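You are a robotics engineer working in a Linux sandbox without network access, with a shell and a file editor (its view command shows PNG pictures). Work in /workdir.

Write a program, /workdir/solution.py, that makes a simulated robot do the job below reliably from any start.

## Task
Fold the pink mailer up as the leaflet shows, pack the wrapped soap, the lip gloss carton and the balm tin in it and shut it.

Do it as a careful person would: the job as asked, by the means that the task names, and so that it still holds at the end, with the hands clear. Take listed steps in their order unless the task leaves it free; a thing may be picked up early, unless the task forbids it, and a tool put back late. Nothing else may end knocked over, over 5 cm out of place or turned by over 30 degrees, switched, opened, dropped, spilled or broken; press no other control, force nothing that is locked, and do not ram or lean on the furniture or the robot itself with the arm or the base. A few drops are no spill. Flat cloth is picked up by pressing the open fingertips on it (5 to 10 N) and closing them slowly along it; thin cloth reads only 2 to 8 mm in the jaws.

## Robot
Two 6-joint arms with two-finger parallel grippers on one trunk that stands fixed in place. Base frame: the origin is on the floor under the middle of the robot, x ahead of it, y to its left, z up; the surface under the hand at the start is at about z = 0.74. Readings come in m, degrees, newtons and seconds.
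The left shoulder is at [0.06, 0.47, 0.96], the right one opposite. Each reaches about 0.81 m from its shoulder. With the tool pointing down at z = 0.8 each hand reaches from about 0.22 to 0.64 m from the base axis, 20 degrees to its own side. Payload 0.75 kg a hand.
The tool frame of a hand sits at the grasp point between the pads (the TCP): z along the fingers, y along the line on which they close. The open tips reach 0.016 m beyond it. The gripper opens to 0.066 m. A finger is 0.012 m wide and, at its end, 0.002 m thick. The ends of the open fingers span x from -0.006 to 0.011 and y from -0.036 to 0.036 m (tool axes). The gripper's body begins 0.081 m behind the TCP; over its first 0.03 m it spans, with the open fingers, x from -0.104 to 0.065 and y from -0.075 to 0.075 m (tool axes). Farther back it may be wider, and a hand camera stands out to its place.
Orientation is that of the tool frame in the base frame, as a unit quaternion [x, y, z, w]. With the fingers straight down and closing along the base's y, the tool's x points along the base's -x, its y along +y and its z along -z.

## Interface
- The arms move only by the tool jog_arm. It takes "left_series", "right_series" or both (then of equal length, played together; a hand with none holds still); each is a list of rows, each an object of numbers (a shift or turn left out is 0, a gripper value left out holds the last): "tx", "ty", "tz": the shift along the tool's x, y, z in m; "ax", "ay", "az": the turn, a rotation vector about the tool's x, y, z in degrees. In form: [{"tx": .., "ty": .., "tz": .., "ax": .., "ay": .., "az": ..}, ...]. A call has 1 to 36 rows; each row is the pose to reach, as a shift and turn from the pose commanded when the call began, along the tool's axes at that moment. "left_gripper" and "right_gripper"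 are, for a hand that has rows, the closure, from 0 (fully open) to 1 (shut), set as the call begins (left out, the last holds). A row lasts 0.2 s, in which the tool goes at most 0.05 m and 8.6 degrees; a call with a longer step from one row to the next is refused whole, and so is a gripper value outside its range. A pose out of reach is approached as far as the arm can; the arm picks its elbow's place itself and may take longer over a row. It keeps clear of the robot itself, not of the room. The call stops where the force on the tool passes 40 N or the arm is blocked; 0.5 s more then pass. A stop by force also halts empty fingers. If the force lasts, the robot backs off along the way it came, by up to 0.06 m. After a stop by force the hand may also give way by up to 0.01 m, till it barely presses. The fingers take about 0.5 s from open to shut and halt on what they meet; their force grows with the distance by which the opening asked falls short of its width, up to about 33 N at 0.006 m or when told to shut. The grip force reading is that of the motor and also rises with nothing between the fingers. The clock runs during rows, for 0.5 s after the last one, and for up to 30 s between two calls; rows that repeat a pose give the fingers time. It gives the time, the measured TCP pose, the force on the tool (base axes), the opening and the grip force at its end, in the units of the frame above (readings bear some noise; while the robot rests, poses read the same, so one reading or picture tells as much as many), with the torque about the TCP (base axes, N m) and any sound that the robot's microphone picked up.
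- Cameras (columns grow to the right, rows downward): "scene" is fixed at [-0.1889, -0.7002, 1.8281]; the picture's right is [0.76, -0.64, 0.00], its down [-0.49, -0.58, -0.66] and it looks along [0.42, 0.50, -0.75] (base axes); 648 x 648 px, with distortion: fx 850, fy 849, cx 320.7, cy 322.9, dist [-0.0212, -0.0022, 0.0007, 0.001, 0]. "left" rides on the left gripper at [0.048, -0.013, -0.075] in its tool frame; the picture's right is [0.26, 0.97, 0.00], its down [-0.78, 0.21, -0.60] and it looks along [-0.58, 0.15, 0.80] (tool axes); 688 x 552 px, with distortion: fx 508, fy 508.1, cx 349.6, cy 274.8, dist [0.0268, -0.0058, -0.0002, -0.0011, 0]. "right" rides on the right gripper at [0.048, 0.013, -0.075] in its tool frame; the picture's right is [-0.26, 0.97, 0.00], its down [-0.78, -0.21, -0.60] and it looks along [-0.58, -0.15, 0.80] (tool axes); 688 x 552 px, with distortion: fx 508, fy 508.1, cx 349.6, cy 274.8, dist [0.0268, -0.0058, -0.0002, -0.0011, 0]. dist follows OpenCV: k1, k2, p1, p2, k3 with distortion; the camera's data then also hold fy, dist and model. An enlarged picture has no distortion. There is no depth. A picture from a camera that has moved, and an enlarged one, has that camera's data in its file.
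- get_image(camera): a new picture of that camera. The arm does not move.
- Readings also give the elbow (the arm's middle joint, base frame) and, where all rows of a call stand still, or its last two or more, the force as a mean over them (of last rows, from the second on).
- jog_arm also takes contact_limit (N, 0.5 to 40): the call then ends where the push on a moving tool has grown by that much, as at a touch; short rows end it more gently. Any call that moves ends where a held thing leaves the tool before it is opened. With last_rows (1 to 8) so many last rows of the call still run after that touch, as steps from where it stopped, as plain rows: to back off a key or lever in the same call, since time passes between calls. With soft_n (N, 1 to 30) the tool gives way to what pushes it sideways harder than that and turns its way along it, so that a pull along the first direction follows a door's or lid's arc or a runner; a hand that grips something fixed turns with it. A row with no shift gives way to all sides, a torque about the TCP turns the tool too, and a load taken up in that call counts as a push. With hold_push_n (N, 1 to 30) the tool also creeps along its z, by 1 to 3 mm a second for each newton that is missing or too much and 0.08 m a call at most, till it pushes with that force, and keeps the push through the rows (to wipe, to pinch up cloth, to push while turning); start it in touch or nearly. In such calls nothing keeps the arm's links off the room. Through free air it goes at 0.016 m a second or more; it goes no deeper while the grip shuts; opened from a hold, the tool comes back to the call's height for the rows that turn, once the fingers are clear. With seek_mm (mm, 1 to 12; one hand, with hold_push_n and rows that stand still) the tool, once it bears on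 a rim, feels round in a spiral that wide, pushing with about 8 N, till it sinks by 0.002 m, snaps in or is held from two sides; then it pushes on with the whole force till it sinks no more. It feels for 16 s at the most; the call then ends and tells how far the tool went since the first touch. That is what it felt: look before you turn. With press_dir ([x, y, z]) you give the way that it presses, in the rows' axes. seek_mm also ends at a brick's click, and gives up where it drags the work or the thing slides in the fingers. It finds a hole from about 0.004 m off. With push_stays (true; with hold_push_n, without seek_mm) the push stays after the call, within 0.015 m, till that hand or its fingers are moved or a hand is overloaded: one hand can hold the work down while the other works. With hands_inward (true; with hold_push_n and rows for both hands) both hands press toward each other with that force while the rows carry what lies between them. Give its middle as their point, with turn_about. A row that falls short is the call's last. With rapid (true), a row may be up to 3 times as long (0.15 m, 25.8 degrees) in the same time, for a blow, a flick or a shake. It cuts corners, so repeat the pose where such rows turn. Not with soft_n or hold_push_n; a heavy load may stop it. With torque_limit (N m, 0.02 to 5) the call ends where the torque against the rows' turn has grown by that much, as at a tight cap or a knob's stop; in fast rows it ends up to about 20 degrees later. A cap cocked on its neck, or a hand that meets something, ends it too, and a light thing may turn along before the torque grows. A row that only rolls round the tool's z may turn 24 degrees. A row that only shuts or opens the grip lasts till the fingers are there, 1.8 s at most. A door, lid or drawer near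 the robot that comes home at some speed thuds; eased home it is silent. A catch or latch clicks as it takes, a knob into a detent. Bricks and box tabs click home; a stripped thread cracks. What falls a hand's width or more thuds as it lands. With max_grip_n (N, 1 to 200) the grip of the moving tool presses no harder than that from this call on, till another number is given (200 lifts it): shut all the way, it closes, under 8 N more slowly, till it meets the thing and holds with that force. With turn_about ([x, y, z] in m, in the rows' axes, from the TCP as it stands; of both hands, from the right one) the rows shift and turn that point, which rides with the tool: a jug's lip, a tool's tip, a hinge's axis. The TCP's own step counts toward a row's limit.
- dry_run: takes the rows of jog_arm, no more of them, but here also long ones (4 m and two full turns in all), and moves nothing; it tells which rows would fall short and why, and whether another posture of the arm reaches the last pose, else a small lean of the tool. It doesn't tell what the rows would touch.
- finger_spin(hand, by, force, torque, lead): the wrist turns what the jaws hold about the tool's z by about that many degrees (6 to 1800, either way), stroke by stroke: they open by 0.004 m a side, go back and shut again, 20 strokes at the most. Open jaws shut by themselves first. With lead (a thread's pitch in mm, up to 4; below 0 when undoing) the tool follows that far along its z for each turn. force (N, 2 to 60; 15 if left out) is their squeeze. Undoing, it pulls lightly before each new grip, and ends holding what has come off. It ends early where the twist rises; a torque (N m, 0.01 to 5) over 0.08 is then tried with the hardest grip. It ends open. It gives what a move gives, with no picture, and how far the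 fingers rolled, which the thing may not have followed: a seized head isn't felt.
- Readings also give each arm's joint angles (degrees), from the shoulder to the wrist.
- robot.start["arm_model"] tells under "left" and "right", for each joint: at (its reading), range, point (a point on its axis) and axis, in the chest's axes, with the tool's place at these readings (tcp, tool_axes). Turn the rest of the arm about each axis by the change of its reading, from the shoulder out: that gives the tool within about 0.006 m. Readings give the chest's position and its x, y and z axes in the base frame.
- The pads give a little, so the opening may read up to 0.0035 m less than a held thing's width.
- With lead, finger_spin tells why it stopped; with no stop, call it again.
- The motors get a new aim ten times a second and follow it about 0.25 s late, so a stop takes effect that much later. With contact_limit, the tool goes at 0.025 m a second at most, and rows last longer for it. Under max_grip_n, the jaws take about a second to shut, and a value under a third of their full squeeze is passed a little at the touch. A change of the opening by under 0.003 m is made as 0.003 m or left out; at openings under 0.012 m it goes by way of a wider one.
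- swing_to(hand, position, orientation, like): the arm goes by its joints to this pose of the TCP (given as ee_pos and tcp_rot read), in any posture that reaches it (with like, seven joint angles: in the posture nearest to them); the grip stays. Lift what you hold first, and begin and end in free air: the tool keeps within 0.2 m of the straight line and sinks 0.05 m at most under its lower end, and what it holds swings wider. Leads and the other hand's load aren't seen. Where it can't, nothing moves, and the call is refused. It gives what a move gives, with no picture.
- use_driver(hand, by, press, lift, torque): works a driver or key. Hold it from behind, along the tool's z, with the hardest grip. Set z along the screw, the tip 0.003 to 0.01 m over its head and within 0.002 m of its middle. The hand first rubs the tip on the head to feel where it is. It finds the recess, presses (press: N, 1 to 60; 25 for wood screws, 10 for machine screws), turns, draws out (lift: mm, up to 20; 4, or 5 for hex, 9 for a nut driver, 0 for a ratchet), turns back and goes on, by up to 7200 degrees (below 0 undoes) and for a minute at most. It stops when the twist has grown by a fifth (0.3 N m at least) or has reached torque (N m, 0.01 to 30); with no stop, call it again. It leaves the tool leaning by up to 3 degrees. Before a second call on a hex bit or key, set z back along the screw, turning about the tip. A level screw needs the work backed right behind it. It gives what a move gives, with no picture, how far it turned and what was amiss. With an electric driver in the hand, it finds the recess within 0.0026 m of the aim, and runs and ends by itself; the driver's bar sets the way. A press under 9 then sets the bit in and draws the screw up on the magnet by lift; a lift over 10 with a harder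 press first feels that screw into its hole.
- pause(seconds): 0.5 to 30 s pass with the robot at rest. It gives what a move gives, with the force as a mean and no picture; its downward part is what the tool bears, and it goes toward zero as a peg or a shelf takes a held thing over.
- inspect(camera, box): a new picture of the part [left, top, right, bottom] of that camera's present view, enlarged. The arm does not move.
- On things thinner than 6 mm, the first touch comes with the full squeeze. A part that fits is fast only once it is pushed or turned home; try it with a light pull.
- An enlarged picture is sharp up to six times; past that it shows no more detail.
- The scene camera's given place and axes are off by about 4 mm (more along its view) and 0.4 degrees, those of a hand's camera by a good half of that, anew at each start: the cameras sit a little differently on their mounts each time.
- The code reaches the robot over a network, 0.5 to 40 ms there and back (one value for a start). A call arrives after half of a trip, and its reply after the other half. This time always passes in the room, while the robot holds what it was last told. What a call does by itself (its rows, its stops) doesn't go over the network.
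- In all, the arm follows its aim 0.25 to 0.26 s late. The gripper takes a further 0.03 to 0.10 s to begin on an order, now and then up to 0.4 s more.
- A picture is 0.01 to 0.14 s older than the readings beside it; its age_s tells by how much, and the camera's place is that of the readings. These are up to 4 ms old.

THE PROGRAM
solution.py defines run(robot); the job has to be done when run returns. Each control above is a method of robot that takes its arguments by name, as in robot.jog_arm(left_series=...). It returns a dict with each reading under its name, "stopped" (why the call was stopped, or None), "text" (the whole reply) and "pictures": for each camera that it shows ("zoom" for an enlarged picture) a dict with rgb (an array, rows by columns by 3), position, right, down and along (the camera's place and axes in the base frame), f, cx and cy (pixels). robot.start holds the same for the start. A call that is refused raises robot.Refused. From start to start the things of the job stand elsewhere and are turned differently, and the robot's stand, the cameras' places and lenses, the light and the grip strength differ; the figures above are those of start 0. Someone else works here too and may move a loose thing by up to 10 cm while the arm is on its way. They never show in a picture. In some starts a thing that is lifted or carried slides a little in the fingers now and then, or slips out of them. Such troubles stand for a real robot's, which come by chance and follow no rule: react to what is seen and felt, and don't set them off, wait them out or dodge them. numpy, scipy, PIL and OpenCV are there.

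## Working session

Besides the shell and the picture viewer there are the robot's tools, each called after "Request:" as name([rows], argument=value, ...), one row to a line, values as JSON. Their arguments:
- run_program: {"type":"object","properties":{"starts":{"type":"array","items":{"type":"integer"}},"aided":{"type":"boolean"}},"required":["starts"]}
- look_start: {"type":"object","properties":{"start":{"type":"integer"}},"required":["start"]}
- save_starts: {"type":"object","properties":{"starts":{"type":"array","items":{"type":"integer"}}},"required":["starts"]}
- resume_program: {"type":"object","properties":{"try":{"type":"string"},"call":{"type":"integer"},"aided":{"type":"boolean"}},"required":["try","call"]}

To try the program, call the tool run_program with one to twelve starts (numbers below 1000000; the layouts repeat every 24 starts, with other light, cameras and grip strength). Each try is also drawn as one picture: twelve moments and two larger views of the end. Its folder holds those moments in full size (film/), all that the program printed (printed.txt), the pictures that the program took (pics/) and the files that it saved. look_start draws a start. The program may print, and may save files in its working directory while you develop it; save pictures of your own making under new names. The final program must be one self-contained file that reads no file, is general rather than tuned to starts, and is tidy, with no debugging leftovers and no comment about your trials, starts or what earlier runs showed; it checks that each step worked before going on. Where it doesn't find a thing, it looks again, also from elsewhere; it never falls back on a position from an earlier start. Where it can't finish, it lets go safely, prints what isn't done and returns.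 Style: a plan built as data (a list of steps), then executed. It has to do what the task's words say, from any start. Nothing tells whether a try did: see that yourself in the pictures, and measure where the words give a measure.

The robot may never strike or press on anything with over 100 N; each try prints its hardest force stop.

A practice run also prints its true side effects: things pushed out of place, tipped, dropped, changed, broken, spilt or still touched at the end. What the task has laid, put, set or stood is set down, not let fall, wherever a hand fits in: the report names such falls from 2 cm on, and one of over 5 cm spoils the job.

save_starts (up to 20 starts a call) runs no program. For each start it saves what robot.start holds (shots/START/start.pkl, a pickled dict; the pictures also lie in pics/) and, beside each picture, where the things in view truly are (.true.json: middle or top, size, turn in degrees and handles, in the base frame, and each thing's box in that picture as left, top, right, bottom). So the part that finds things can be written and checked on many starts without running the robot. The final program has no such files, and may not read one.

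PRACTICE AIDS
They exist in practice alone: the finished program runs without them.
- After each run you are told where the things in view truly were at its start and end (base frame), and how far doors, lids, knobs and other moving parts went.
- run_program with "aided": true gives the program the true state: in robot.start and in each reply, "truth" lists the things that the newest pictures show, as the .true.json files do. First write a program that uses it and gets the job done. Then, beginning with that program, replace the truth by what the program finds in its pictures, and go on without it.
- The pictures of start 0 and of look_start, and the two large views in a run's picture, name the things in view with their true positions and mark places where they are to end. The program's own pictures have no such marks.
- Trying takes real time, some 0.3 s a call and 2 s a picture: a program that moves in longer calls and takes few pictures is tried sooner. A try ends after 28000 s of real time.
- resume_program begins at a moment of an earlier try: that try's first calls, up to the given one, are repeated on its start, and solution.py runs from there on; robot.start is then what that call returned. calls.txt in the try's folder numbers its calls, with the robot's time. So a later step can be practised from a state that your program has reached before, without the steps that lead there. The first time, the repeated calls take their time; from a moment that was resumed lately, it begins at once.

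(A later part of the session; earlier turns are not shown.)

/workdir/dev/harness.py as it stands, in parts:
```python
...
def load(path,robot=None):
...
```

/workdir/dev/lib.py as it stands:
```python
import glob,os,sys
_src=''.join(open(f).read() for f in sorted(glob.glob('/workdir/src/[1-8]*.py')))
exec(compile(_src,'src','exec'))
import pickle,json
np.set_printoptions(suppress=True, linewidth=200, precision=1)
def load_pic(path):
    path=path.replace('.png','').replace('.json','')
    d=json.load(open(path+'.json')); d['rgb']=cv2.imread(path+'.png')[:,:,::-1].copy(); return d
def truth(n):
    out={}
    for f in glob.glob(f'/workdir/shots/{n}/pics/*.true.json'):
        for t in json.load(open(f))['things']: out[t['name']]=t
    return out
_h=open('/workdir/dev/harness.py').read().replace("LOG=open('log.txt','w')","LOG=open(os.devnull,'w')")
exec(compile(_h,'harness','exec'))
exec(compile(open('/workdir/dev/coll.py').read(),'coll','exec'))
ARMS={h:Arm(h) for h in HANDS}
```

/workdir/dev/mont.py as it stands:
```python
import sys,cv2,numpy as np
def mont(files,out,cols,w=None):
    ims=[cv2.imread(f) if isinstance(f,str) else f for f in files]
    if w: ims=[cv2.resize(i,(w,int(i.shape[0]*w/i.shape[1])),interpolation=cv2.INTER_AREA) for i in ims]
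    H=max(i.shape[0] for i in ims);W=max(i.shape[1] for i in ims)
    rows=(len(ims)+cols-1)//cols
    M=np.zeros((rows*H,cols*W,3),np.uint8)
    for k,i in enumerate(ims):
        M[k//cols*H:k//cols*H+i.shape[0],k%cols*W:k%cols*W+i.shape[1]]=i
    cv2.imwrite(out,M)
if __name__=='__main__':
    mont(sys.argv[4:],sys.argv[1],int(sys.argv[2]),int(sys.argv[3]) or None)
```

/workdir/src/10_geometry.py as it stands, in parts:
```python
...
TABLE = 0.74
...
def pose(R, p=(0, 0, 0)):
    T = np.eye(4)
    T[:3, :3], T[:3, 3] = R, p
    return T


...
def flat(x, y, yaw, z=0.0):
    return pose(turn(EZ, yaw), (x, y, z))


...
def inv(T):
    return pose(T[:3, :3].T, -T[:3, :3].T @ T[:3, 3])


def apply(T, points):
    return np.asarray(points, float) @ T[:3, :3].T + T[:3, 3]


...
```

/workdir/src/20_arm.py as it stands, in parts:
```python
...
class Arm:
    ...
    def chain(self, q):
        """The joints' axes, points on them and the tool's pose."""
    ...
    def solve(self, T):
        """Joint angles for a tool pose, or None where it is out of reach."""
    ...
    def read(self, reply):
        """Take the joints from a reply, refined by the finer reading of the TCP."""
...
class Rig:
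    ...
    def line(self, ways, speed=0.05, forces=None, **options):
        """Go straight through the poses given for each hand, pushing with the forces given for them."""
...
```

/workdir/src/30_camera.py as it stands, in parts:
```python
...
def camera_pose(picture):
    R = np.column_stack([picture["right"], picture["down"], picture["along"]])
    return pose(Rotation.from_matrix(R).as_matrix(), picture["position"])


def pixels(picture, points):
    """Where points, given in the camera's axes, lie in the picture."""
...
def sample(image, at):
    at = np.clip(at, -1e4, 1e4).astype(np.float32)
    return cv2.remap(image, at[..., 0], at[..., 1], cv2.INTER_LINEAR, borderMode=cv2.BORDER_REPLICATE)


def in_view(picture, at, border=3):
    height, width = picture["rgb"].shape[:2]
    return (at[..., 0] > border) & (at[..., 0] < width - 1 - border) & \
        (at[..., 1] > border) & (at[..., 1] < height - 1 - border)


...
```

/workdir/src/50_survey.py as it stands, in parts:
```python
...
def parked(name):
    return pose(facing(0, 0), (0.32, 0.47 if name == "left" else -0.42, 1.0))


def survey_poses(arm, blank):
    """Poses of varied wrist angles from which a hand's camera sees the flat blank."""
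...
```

Request:
run_program(starts=[0,12], aided=true)

```text
start 0: the program crashed; ended at 206 s after 95 calls; force stops 0; side effects: gift right side is still touched; picture: runs/051_start0/film.png
truly, at the start (base frame, m): pink mailer middle [0.354, 0.098, 0.741], turned -117.0 degrees; wrapped soap middle [0.373, -0.42, 0.755], turned -180.0 degrees; pink mailer inside top [0.357, 0.096, 0.743], turned -117.0 degrees; lip gloss carton middle [0.372, -0.335, 0.755], turned -180.0 degrees; project board middle [0.372, -0.335, 0.743], turned -180.0 degrees; pink mailer right outer wall middle [0.298, -0.014, 0.741], turned to -0.0 degrees (shut 90.0, open 0.0); pink mailer right wall top middle [0.282, -0.045, 0.741], turned to 0.0 degrees (shut 90.0, open 0.0); pink mailer right front ear middle [0.222, 0.034, 0.741], turned to -0.0 degrees (shut 90.0, open 0.0); pink mailer right inner wall middle [0.267, -0.076, 0.741], turned to 0.0 degrees (shut 90.0, open 0.0); pink mailer right back ear middle [0.381, -0.046, 0.741], turned to 0.0 degrees (shut 90.0, open 0.0); pink mailer front wall middle [0.273, 0.138, 0.741], turned to 0.0 degrees (shut 90.0, open 0.0); pink mailer back wall middle [0.435, 0.057, 0.741], turned to -0.0 degrees (shut 90.0, open 0.0); pink mailer right lid wing middle [0.468, -0.077, 0.741], turned to 0.0 degrees (shut 90.0, open 0.0); pink mailer lid middle [0.514, 0.017, 0.741], turned to -0.0 degrees (shut 90.0, open 0.0); pink mailer left outer wall middle [0.41, 0.209, 0.741], turned to -0.0 degrees (shut 90.0, open 0.0); pink mailer left front ear middle [0.326, 0.241, 0.741], turned to -0.0 degrees (shut 90.0, open 0.0)
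truly, at the end (base frame, m): pink mailer middle [0.334, 0.186, 0.742], turned -87.0 degrees; wrapped soap middle [0.373, -0.42, 0.755], turned -180.0 degrees; pink mailer inside top [0.338, 0.186, 0.743], turned -87.0 degrees; lip gloss carton middle [0.372, -0.335, 0.755], turned -180.0 degrees; balm tin middle [0.372, -0.255, 0.754], turned -180.0 degrees; pink mailer right wall top middle [0.342, 0.026, 0.741], turned to 0.2 degrees (shut 90.0, open 0.0); pink mailer right outer wall middle [0.34, 0.061, 0.741], turned to -0.0 degrees (shut 90.0, open 0.0); pink mailer right front ear middle [0.266, 0.066, 0.768], turned to 0.7 degrees (shut 90.0, open 0.0); pink mailer right inner wall middle [0.343, -0.008, 0.742], turned to 0.0 degrees (shut 90.0, open 0.0); pink mailer right back ear middle [0.422, 0.074, 0.761], turned to 0.0 degrees (shut 90.0, open 0.0); pink mailer front wall middle [0.26, 0.182, 0.769], turned to 60.9 degrees (shut 90.0, open 0.0); pink mailer back wall middle [0.417, 0.19, 0.762], turned to 39.8 degrees (shut 90.0, open 0.0); pink mailer right lid wing middle [0.491, 0.088, 0.819], turned to -0.2 degrees (shut 90.0, open 0.0); pink mailer lid middle [0.486, 0.193, 0.818], turned to -0.2 degrees (shut 90.0, open 0.0); pink mailer left front ear middle [0.255, 0.298, 0.768], turned to 0.0 degrees (shut 90.0, open 0.0); pink mailer left outer wall middle [0.328, 0.311, 0.742], turned to 0.0 degrees (shut 90.0, open 0.0)
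truly, parts that move: pink mailer right outer wall turns from 90 (shut) to 0 (open) degrees: -0 at the start, -0 to 0.8 on the way, -0 at the end; pink mailer right wall top turns from 90 (shut) to 0 (open) degrees: 0 at the start, 0 to 0.2 on the way, 0.2 at the end; pink mailer right front ear turns from 90 (shut) to 0 (open) degrees: -0 at the start, -0 to 0.7 on the way, 0.7 at the end; pink mailer right inner wall turns from 90 (shut) to 0 (open) degrees: 0 at the start, 0 to 0 on the way, 0 at the end; pink mailer right back ear turns from 90 (shut) to 0 (open) degrees: 0 at the start, 0 to 0 on the way, 0 at the end; pink mailer front wall turns from 90 (shut) to 0 (open) degrees: 0 at the start, 0 to 83.7 on the way, 60.9 at the end; pink mailer back wall turns from 90 (shut) to 0 (open) degrees: -0 at the start, -0 to 102 on the way, 39.8 at the end; pink mailer right lid wing turns from 90 (shut) to 0 (open) degrees: 0 at the start, -3.9 to 0 on the way, -0.2 at the end
STOP 5 stopped in row 15 (left hand): the arm was blocked (upper arm on something outside); the c
STOP 9 stopped in row 4 (left hand): the arm was blocked (upper arm on something outside); the co
cal 10 0.34 [ 1.2 -0.3 -0.3]
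Traceback (most recent call last):
  File "solution.py", line 1472, in run
    spy,job=begin(robot); run_steps(spy,job,0); items_in_box(job)
                          ~~~~~~~~~^^^^^^^^^^^
  File "solution.py", line 1450, in run_steps
    f(job,*args)
    ~^^^^^^^^^^^
  File "solution.py", line 962, in raise_back_wall
    job.glide("left", up(100) @ back(contact(first, 20)[0], 140), back(contact(first, 20)[0], 120), contact(first, 15)[0], opening=0)
    ~~~~~~~~~^^^^^^^^^^^^^^^^^^^^^^^^^^^^^^^^^^^^^^^^^^^^^^^^^^^^^^^^^^^^^^^^^^^^^^^^^^^^^^^^^^^^^^^^^^^^^^^^^^^^^^^^^^^^^^^^^^^^^^^^
  File "solution.py", line 804, in glide
    return self.rig.glide({hand: [self.box @ T for T in poses]}, jaws=jaws, **options)
           ~~~~~~~~~~~~~~^^^^^^^^^^^^^^^^^^^^^^^^^^^^^^^^^^^^^^^^^^^^^^^^^^^^^^^^^^^^^
  File "solution.py", line 359, in glide
    to = {name: self.reach(name, way[min(k, len(way) - 1)]) for name, way in ways.items()}
                ~~~~~~~~~~^^^^^^^^^^^^^^^^^^^^^^^^^^^^^^^^^
  File "solution.py", line 333, in reach
    raise Trouble(f"a pose is out of the {name} hand's reach")
<run_path>.Trouble: a pose is out of the left hand's reach

start 12: the program crashed; ended at 259 s after 114 calls; force stops 1, the hardest at 40 N; side effects: none; picture: runs/051_start12/film.png
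truly, at the start (base frame, m): pink mailer middle [0.287, 0.268, 0.741], turned -61.0 degrees; wrapped soap middle [0.372, -0.256, 0.755], turned -158.0 degrees; pink mailer inside top [0.29, 0.27, 0.743], turned -61.0 degrees; lip gloss carton middle [0.34, -0.178, 0.755], turned -158.0 degrees; balm tin middle [0.31, -0.103, 0.754], turned -158.0 degrees; project board middle [0.34, -0.178, 0.743], turned -158.0 degrees; pink mailer right outer wall middle [0.348, 0.159, 0.741], turned to -0.0 degrees (shut 90.0, open 0.0); pink mailer right back ear middle [0.421, 0.211, 0.741], turned to 0.0 degrees (shut 90.0, open 0.0); pink mailer right wall top middle [0.365, 0.129, 0.741], turned to 0.0 degrees (shut 90.0, open 0.0); pink mailer back wall middle [0.366, 0.313, 0.741], turned to -0.0 degrees (shut 90.0, open 0.0); pink mailer right inner wall middle [0.382, 0.099, 0.741], turned to 0.0 degrees (shut 90.0, open 0.0); pink mailer right front ear middle [0.266, 0.123, 0.741], turned to -0.0 degrees (shut 90.0, open 0.0); pink mailer right lid wing middle [0.495, 0.265, 0.741], turned to 0.0 degrees (shut 90.0, open 0.0); pink mailer front wall middle [0.208, 0.223, 0.741], turned to 0.0 degrees (shut 90.0, open 0.0); pink mailer lid middle [0.443, 0.356, 0.741], turned to -0.0 degrees (shut 90.0, open 0.0); pink mailer left back ear middle [0.307, 0.413, 0.741], turned to 0.0 degrees (shut 90.0, open 0.0)
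truly, at the end (base frame, m): pink mailer middle [0.355, 0.184, 0.742], turned -62.0 degrees; wrapped soap middle [0.372, -0.256, 0.755], turned -158.0 degrees; pink mailer inside top [0.358, 0.186, 0.743], turned -62.0 degrees; lip gloss carton middle [0.34, -0.178, 0.755], turned -158.0 degrees; balm tin middle [0.31, -0.103, 0.754], turned -158.0 degrees; pink mailer front wall middle [0.275, 0.142, 0.742], turned to 0.0 degrees (shut 90.0, open 0.0); pink mailer right front ear middle [0.331, 0.04, 0.742], turned to 1.0 degrees (shut 90.0, open 0.0); pink mailer left front ear middle [0.221, 0.244, 0.742], turned to 0.0 degrees (shut 90.0, open 0.0); pink mailer right outer wall middle [0.414, 0.074, 0.742], turned to -0.0 degrees (shut 90.0, open 0.0); pink mailer left outer wall middle [0.296, 0.294, 0.742], turned to 0.0 degrees (shut 90.0, open 0.0); pink mailer right wall top middle [0.43, 0.043, 0.742], turned to 0.4 degrees (shut 90.0, open 0.0); pink mailer left wall top middle [0.279, 0.325, 0.742], turned to -0.0 degrees (shut 90.0, open 0.0); pillow mist middle [0.336, -0.62, 0.786], turned -90.0 degrees; pink mailer right inner wall middle [0.446, 0.013, 0.742], turned to 0.0 degrees (shut 90.0, open 0.0); pink mailer left inner wall middle [0.263, 0.355, 0.742], turned to -0.0 degrees (shut 90.0, open 0.0); pink mailer back wall middle [0.433, 0.226, 0.75], turned to 16.5 degrees (shut 90.0, open 0.0)
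truly, parts that move: pink mailer right outer wall turns from 90 (shut) to 0 (open) degrees: -0 at the start, -0 to 0.8 on the way, -0 at the end; pink mailer right back ear turns from 90 (shut) to 0 (open) degrees: 0 at the start, 0 to 1 on the way, 1 at the end; pink mailer right wall top turns from 90 (shut) to 0 (open) degrees: 0 at the start, 0 to 0.4 on the way, 0.4 at the end; pink mailer back wall turns from 90 (shut) to 0 (open) degrees: -0 at the start, -0 to 99.5 on the way, 16.5 at the end; pink mailer right inner wall turns from 90 (shut) to 0 (open) degrees: 0 at the start, 0 to 0 on the way, 0 at the end; pink mailer right front ear turns from 90 (shut) to 0 (open) degrees: -0 at the start, -0 to 1.4 on the way, 1 at the end; pink mailer right lid wing turns from 90 (shut) to 0 (open) degrees: 0 at the start, 0 to 0 on the way, 0 at the end; pink mailer front wall turns from 90 (shut) to 0 (open) degrees: 0 at the start, 0 to 0 on the way, 0 at the end
cal 10 0.75 [ 0.9  1.7 -0.4]
STOP 98 stopped in row 29 (left hand): the force on the tool passed its limit at 40 N (the reading
Traceback (most recent call last):
  File "solution.py", line 1472, in run
    spy,job=begin(robot); run_steps(spy,job,0); items_in_box(job)
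                          ~~~~~~~~~^^^^^^^^^^^
  File "solution.py", line 1450, in run_steps
    f(job,*args)
    ~^^^^^^^^^^^
  File "solution.py", line 988, in turn_mailer
    job.rig.line({"left": [T @ grip for T in way]}, speed=0.08)
    ~~~~~~~~~~~~^^^^^^^^^^^^^^^^^^^^^^^^^^^^^^^^^^^^^^^^^^^^^^^
  File "solution.py", line 346, in line
    tracks[name] += [self.reach(name, blend(at[name], to[name], (i + 1) / count)) for i in range(count)]
                     ~~~~~~~~~~^^^^^^^^^^^^^^^^^^^^^^^^^^^^^^^^^^^^^^^^^^^^^^^^^^
  File "solution.py", line 333, in reach
    raise Trouble(f"a pose is out of the {name} hand's reach")
<run_path>.Trouble: a pose is out of the left hand's reach
```

```bash
cd /workdir; for n in 0 12; do grep -v '^CK' runs/051_start$n/log.txt | cut -c1-330; done; python3 dev/mont.py out/m.png 4 1600 runs/051_start0/film/0[0-3]*.png runs/051_start12/film/0[0189]*.png
```

```text
STOP 5 stopped in row 15 (left hand): the arm was blocked (upper arm on something outside); the c
NOTE 5 ['the left upper arm leant on something, up to 34 N', 'hardest press of base, trunk or arm so far: 34 N']
NOTE 6 ['the left upper arm leant on something, up to 11 N', 'hardest press of base, trunk or arm so far: 34 N']
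NOTE 7 ['the left upper arm leant on something, up to 9 N', 'hardest press of base, trunk or arm so far: 34 N']
STOP 9 stopped in row 4 (left hand): the arm was blocked (upper arm on something outside); the co
NOTE 9 ['the left upper arm leant on something, up to 40 N', 'hardest press of base, trunk or arm so far: 37 N']
NOTE 10 ['the left upper arm leant on something, up to 11 N', 'hardest press of base, trunk or arm so far: 37 N']
NOTE 11 ['hardest press of base, trunk or arm so far: 37 N']
NOTE 13 ['hardest press of base, trunk or arm so far: 37 N']
NOTE 15 ['hardest press of base, trunk or arm so far: 37 N']
NOTE 17 ['hardest press of base, trunk or arm so far: 37 N']
NOTE 19 ['hardest press of base, trunk or arm so far: 37 N']
NOTE 20 ['hardest press of base, trunk or arm so far: 37 N']
NOTE 22 ['hardest press of base, trunk or arm so far: 37 N']
NOTE 24 ['hardest press of base, trunk or arm so far: 37 N']
NOTE 26 ['hardest press of base, trunk or arm so far: 37 N']
NOTE 28 ['hardest press of base, trunk or arm so far: 37 N']
NOTE 30 ['hardest press of base, trunk or arm so far: 37 N']
cal 10 0.34 [ 1.2 -0.3 -0.3]
NOTE 33 ['hardest press of base, trunk or arm so far: 37 N']
NOTE 34 ['hardest press of base, trunk or arm so far: 37 N']
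NOTE 35 ['hardest press of base, trunk or arm so far: 37 N']
NOTE 36 ['hardest press of base, trunk or arm so far: 37 N']
NOTE 37 ['hardest press of base, trunk or arm so far: 37 N']
NOTE 38 ['hardest press of base, trunk or arm so far: 37 N']
NOTE 39 ['hardest press of base, trunk or arm so far: 37 N']
NOTE 40 ['hardest press of base, trunk or arm so far: 37 N']
#41 0 drag_blank done l:m[-0  0  0] op52 r:m[-1 -1  0] op66 box(-29,-24,-42,z1,t0) 
NOTE 43 ['hardest press of base, trunk or arm so far: 37 N']
NOTE 45 ['hardest press of base, trunk or arm so far: 37 N']
NOTE 46 ['hardest press of base, trunk or arm so far: 37 N']
NOTE 47 ['hardest press of base, trunk or arm so far: 37 N']
NOTE 48 ['hardest press of base, trunk or arm so far: 37 N']
NOTE 49 ['hardest press of base, trunk or arm so far: 37 N']
NOTE 51 ['hardest press of base, trunk or arm so far: 37 N']
NOTE 52 ['hardest press of base, trunk or arm so far: 37 N']
NOTE 53 ['hardest press of base, trunk or arm so far: 37 N']
#53 pinch l:m[-1 -1  0] op60 r:m[-0 -2  1] op66 box(0,0,0,z1,t0) 
NOTE 54 ['hardest press of base, trunk or arm so far: 37 N']
#54 bent l:m[-4 -1 -2] op51 r:m[-0 -2  1] op66 box(0,0,0,z1,t0) llwi=43
NOTE 55 ['hardest press of base, trunk or arm so far: 37 N']
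NOTE 56 ['hardest press of base, trunk or arm so far: 37 N']
NOTE 57 ['hardest press of base, trunk or arm so far: 37 N']
NOTE 58 ['hardest press of base, trunk or arm so far: 37 N']
#59 1 lift_wing done l:m[-0  1  1] op66 r:m[-0 -1  1] op66 box(2,1,-1,z1,t0) llwi=16
NOTE 61 ['hardest press of base, trunk or arm so far: 37 N']
NOTE 62 ['hardest press of base, trunk or arm so far: 37 N']
NOTE 63 ['hardest press of base, trunk or arm so far: 37 N']
NOTE 64 ['hardest press of base, trunk or arm so far: 37 N']
NOTE 65 ['hardest press of base, trunk or arm so far: 37 N']
NOTE 66 ['hardest press of base, trunk or arm so far: 37 N']
NOTE 67 ['hardest press of base, trunk or arm so far: 37 N']
NOTE 68 ['hardest press of base, trunk or arm so far: 37 N']
#68 gripped l:m[-0  1  2] op2 r:m[-0  3 -1] op0 box(-0,-0,1,z0,t0) bw=3 llwi=38
NOTE 69 ['hardest press of base, trunk or arm so far: 37 N']
#69 105 l:m[-3  2 -0] op2 r:m[-0  3 -0] op0 box(-1,-1,1,z1,t0) bw=102 l=3 llwi=12 rlwi=-4
NOTE 70 ['hardest press of base, trunk or arm so far: 37 N']
NOTE 71 ['hardest press of base, trunk or arm so far: 37 N']
NOTE 72 ['hardest press of base, trunk or arm so far: 37 N']
NOTE 73 ['hardest press of base, trunk or arm so far: 37 N']
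NOTE 74 ['hardest press of base, trunk or arm so far: 37 N']
NOTE 75 ['hardest press of base, trunk or arm so far: 37 N']
NOTE 76 ['hardest press of base, trunk or arm so far: 37 N']
#77 2 rock_blank done l:m[-0  1  1] op30 r:m[1 2 1] op0 box(1,15,1,z39,t40) bw=40 l=-0 llwi=18
NOTE 79 ['hardest press of base, trunk or arm so far: 37 N']
NOTE 80 ['hardest press of base, trunk or arm so far: 37 N']
NOTE 81 ['hardest press of base, trunk or arm so far: 37 N']
NOTE 82 ["left hand out of reach, approached as far as the arm can: row 2 (row 2: the arm would meet the robot's body; short by 0.013 m and 4.0 degrees)", 'hardest press of base, trunk or arm so far: 37 N']
NOTE 83 ['hardest press of base, trunk or arm so far: 37 N']
NOTE 84 ['hardest press of base, trunk or arm so far: 37 N']
NOTE 85 ['hardest press of base, trunk or arm so far: 37 N']
NOTE 86 ['hardest press of base, trunk or arm so far: 37 N']
NOTE 87 ['hardest press of base, trunk or arm so far: 37 N']
NOTE 88 ['hardest press of base, trunk or arm so far: 37 N']
NOTE 89 ['hardest press of base, trunk or arm so far: 37 N']
#90 3 raise_front_wall done l:m[-1 -1 -0] op40 r:m[1 2 4] op0 box(3,-0,1,z0,t0) fw=61
NOTE 92 ['hardest press of base, trunk or arm so far: 37 N']
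NOTE 93 ['hardest press of base, trunk or arm so far: 37 N']
NOTE 94 ['hardest press of base, trunk or arm so far: 37 N']
NOTE 95 ['hardest press of base, trunk or arm so far: 37 N']
NOTE 6 ["left hand out of reach, approached as far as the arm can: row 10 (row 10: the arm would meet the robot's body; short by 0.004 m and 1.0 degrees)"]
NOTE 9 ["left hand out of reach, approached as far as the arm can: row 2 (row 2: the arm would meet the robot's body; short by 0.005 m and 1.0 degrees)"]
NOTE 12 ["left hand out of reach, approached as far as the arm can: row 6 (row 6: the arm would meet the robot's body; short by 0.005 m and 1.0 degrees)"]
cal 10 0.75 [ 0.9  1.7 -0.4]
#42 0 drag_blank done l:m[-0 -0  0] op52 r:m[ 1 -1 -1] op66 box(-28,-17,-10,z1,t0) 
#54 pinch l:m[-2 -0 -1] op60 r:m[ 0 -2 -1] op66 box(-1,-6,0,z1,t0) 
#55 bent l:m[-1 -1 -8] op38 r:m[ 0 -3 -1] op66 box(-1,-6,0,z1,t0) llwi=15
#59 1 lift_wing done l:m[1 1 1] op66 r:m[-1 -3  1] op66 box(5,-5,-1,z1,t0) 
#68 gripped l:m[-0 -1 -0] op2 r:m[-2  0 -0] op0 box(-0,-1,0,z0,t0) bw=4 llwi=37
#69 105 l:m[-3  0 -3] op2 r:m[-2 -1 -0] op0 box(-4,-6,3,z1,t0) bw=100 l=5 llwi=9
#77 2 rock_blank done l:m[0 1 1] op30 r:m[ 0  0 -0] op0 box(1,-1,1,z1,t0) bw=32 l=-2 llwi=16
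NOTE 80 ["left hand out of reach, approached as far as the arm can: row 3 (row 3: the arm would meet the robot's body; short by 0.012 m and 0.0 degrees)"]
#90 3 raise_front_wall done l:m[-2 -0  0] op40 r:m[-0 -3  1] op0 box(-0,0,-0,z1,t0) 
NOTE 96 ['left hand out of reach, approached as far as the arm can: row 25 (row 25: joint 5 at its end (1 is at the shoulder); short by 0.004 m and 1.0 degrees)']
STOP 98 stopped in row 29 (left hand): the force on the tool passed its limit at 40 N (the reading
#102 140 l:m[-3 -9 -6] op0 r:m[ 2  1 -1] op0 box(9,12,-7,z1,t0) bw=17 l=26
#108 4 raise_back_wall done l:m[ 0 -0  1] op0 r:m[ 0 -2  1] op0 box(10,11,-7,z1,t0) l=22 llwi=22
NOTE 110 ["left hand out of reach, approached as far as the arm can: row 17 (row 17: the arm would meet the robot's body; short by 0.005 m and 2.0 degrees)"]
NOTE 112 ["left hand out of reach, approached as far as the arm can: row 1 (row 1: the arm would meet the robot's body; short by 0.011 m and 1.0 degrees)"]
```

View /workdir/out/m.png

```text
read_image /workdir/out/m.png failed: ret.returncode=1, ret.stderr=b'convert: the picture is 6400x2000 pixels; each side may be at most 4096\n'
```

```bash
cd /workdir; python3 dev/mont.py out/m.png 4 400 runs/051_start0/film/0[0-2]*.png runs/051_start0/pics/*6_scene.png runs/051_start12/film/0[0589]*.png; ls runs/051_start0/film runs/051_start0/pics | head -30; sed -n '1,10p' runs/051_start0/calls.txt | cut -c1-200;  python3 - <<'E'
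exec(open('/workdir/dev/lib.py').read())
for n in range(24):
    print(n,[k for k in truth(n) if not k.startswith('pink') and k not in('wrapped soap','lip gloss carton','balm tin','project board')],end='')
B=flat(0.354,0.098,-117,TABLE); L=ARMS['left']; L.camera=inv(pose(Rotation.from_quat(pickle.load(open('shots/0/start.pkl','rb'))['left_tcp_rot']).as_matrix(),pickle.load(open('shots/0/start.pkl','rb'))['left_ee_pos']))@camera_pose(load_pic('shots/0/pics/000_left'))
print()
for T in [parked('left')]+survey_poses(L,B): q=L.solve(T); print(T[:3,3]*1000,q,L.chain(q)[1][2]*1000)
E
```

```text
runs/051_start0/film:
00_0s.png
01_12s.png
02_34s.png
03_48s.png
04_66s.png
05_84s.png
06_97s.png
07_116s.png
08_140s.png
09_159s.png
10_181s.png
11_206s.png

runs/051_start0/pics:
000_left.json
000_left.png
000_right.json
000_right.png
000_scene.json
000_scene.png
005_scene.json
005_scene.png
010_left.json
010_left.png
014_left.json
014_left.png
017_left.json
017_left.png
019_left.json
1 0.8 s swing_to
2 1.5 s swing_to
3 6.9 s jog_arm
4 6.9 s get_image
5 10.6 s jog_arm
6 11.4 s swing_to
7 12.1 s swing_to
8 12.1 s get_image
9 13.4 s jog_arm
10 14.1 s swing_to
0 []1 []2 []3 []4 []5 []6 []7 []8 []9 []10 []11 []12 []13 []14 []15 []16 []17 []18 []19 []20 []21 []22 []23 []
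[ 320.  470. 1000.] [ -0.  -17.4 119.8  -0.   77.6  -0. ] [  27.   470.  1264.1]
[208.9 373.  922.2] [ 67.6 -48.1 161.5 -38.1  54.9   0.7] [ -10.   639.8 1204.6]
[ 88.2 281.5 937.3] [102.3 -31.4 145.4 -22.   64.7  61.1] [  82.4  573.  1247.2]
[394.6 150.2 834.9] [43.9 28.  94.9 -0.5 52.1 14.6] [ 199.6  335.8 1196.8]
[327.3 199.7 831.3] [ 35.9  10.9 131.9  55.8  22.   -8.1] [ 153.4  402.3 1243.3]
[337.3  80.2 900.9] [ 58.2  12.6 113.2 -23.7  21.9 144.7] [ 125.1  365.1 1239.9][ WARN:0@0.022] global loadsave.cpp:275 findDecoder imread_('runs/051_start0/pics/*6_scene.png'): can't open/read file: check file path/integrity
Traceback (most recent call last):
  File "/workdir/dev/mont.py", line 12, in <module>
    mont(sys.argv[4:],sys.argv[1],int(sys.argv[2]),int(sys.argv[3]) or None)
    ~~~~^^^^^^^^^^^^^^^^^^^^^^^^^^^^^^^^^^^^^^^^^^^^^^^^^^^^^^^^^^^^^^^^^^^^
  File "/workdir/dev/mont.py", line 4, in mont
    if w: ims=[cv2.resize(i,(w,int(i.shape[0]*w/i.shape[1])),interpolation=cv2.INTER_AREA) for i in ims]
                                   ^^^^^^^
AttributeError: 'NoneType' object has no attribute 'shape'
```

View /workdir/out/m.png

```text
read_image /workdir/out/m.png failed: ret.returncode=1, ret.stderr=b'convert: the picture is 6400x2000 pixels; each side may be at most 4096\n'
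```

```bash
cd /workdir; rm out/m.png; python3 dev/mont.py out/m.png 3 520 runs/051_start0/film/0[01]*.png runs/051_start0/pics/005_scene.png runs/051_start12/film/0[0189]*.png runs/051_start12/pics/005_scene.png
```

```text
[ WARN:0@0.048] global loadsave.cpp:275 findDecoder imread_('runs/051_start12/pics/005_scene.png'): can't open/read file: check file path/integrity
Traceback (most recent call last):
  File "/workdir/dev/mont.py", line 12, in <module>
    mont(sys.argv[4:],sys.argv[1],int(sys.argv[2]),int(sys.argv[3]) or None)
    ~~~~^^^^^^^^^^^^^^^^^^^^^^^^^^^^^^^^^^^^^^^^^^^^^^^^^^^^^^^^^^^^^^^^^^^^
  File "/workdir/dev/mont.py", line 4, in mont
    if w: ims=[cv2.resize(i,(w,int(i.shape[0]*w/i.shape[1])),interpolation=cv2.INTER_AREA) for i in ims]
                                   ^^^^^^^
AttributeError: 'NoneType' object has no attribute 'shape'
```

View /workdir/out/m.png

```text
The path /workdir/out/m.png does not exist. Please provide a valid path.
```

```bash
cd /workdir; python3 dev/mont.py out/m.png 3 520 runs/051_start0/film/0[01]*.png runs/051_start0/pics/005_scene.png runs/051_start12/film/0[018]*.png && echo ok
```

```text
ok
```

View /workdir/out/m.png

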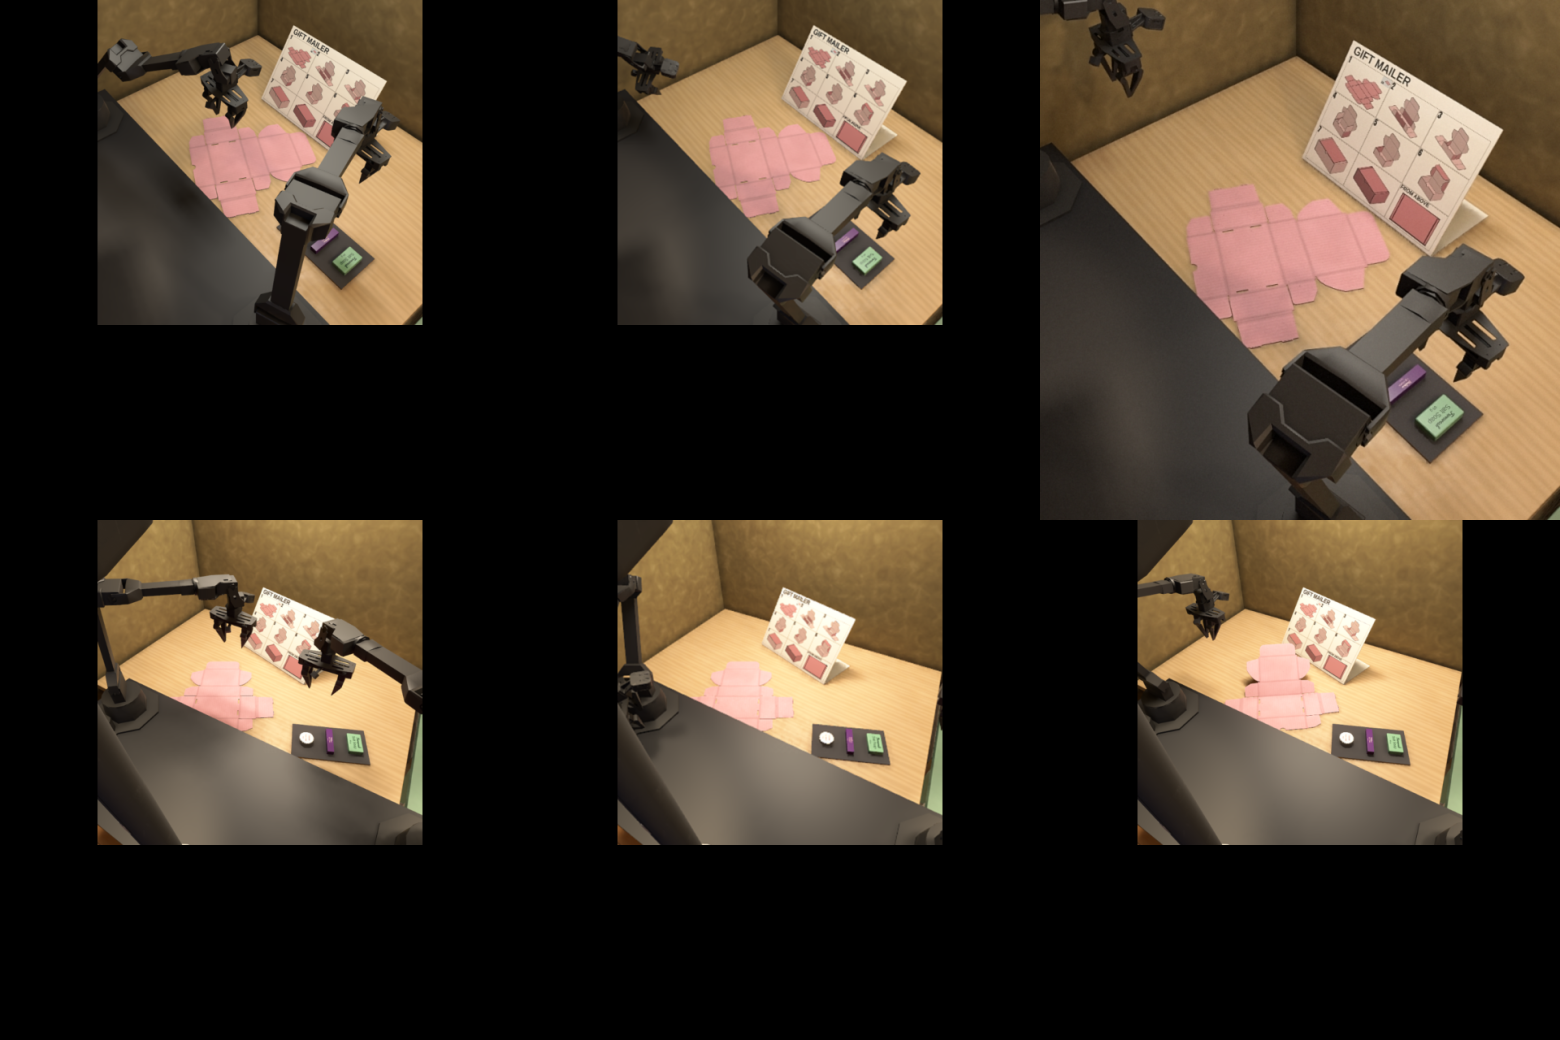

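```bash
cd /workdir; python3 - <<'E'
exec(open('/workdir/dev/lib.py').read())
ims=[]
for n in range(24):
    p=load_pic(f'/workdir/shots/{n}/pics/000_scene')
    x,y=np.meshgrid(np.arange(0.9,0.0,-0.006),np.arange(0.9,-0.7,-0.006),indexing='ij')
    at=pixels(p,apply(inv(camera_pose(p)),np.stack([x,y,0*x+TABLE],-1))); v=sample(p['rgb'],at)*in_view(p,at,0)[...,None]; v=v.astype(np.uint8).copy()
    for yy in (0.6,0.7): cv2.line(v,(int((0.9-yy)/0.006),0),(int((0.9-yy)/0.006),150),(0,255,0),1)
    for xx in (0.3,0.65): cv2.line(v,(0,int((0.9-xx)/0.006)),(300,int((0.9-xx)/0.006)),(0,255,255),1)
    cv2.putText(v,str(n),(5,145),0,0.6,(255,255,255),2); ims.append(v)
cv2.imwrite('out/m.png',np.vstack([np.hstack(ims[k:k+6]) for k in range(0,24,6)])[:,:,::-1])
E
```

```text
(no output)
```

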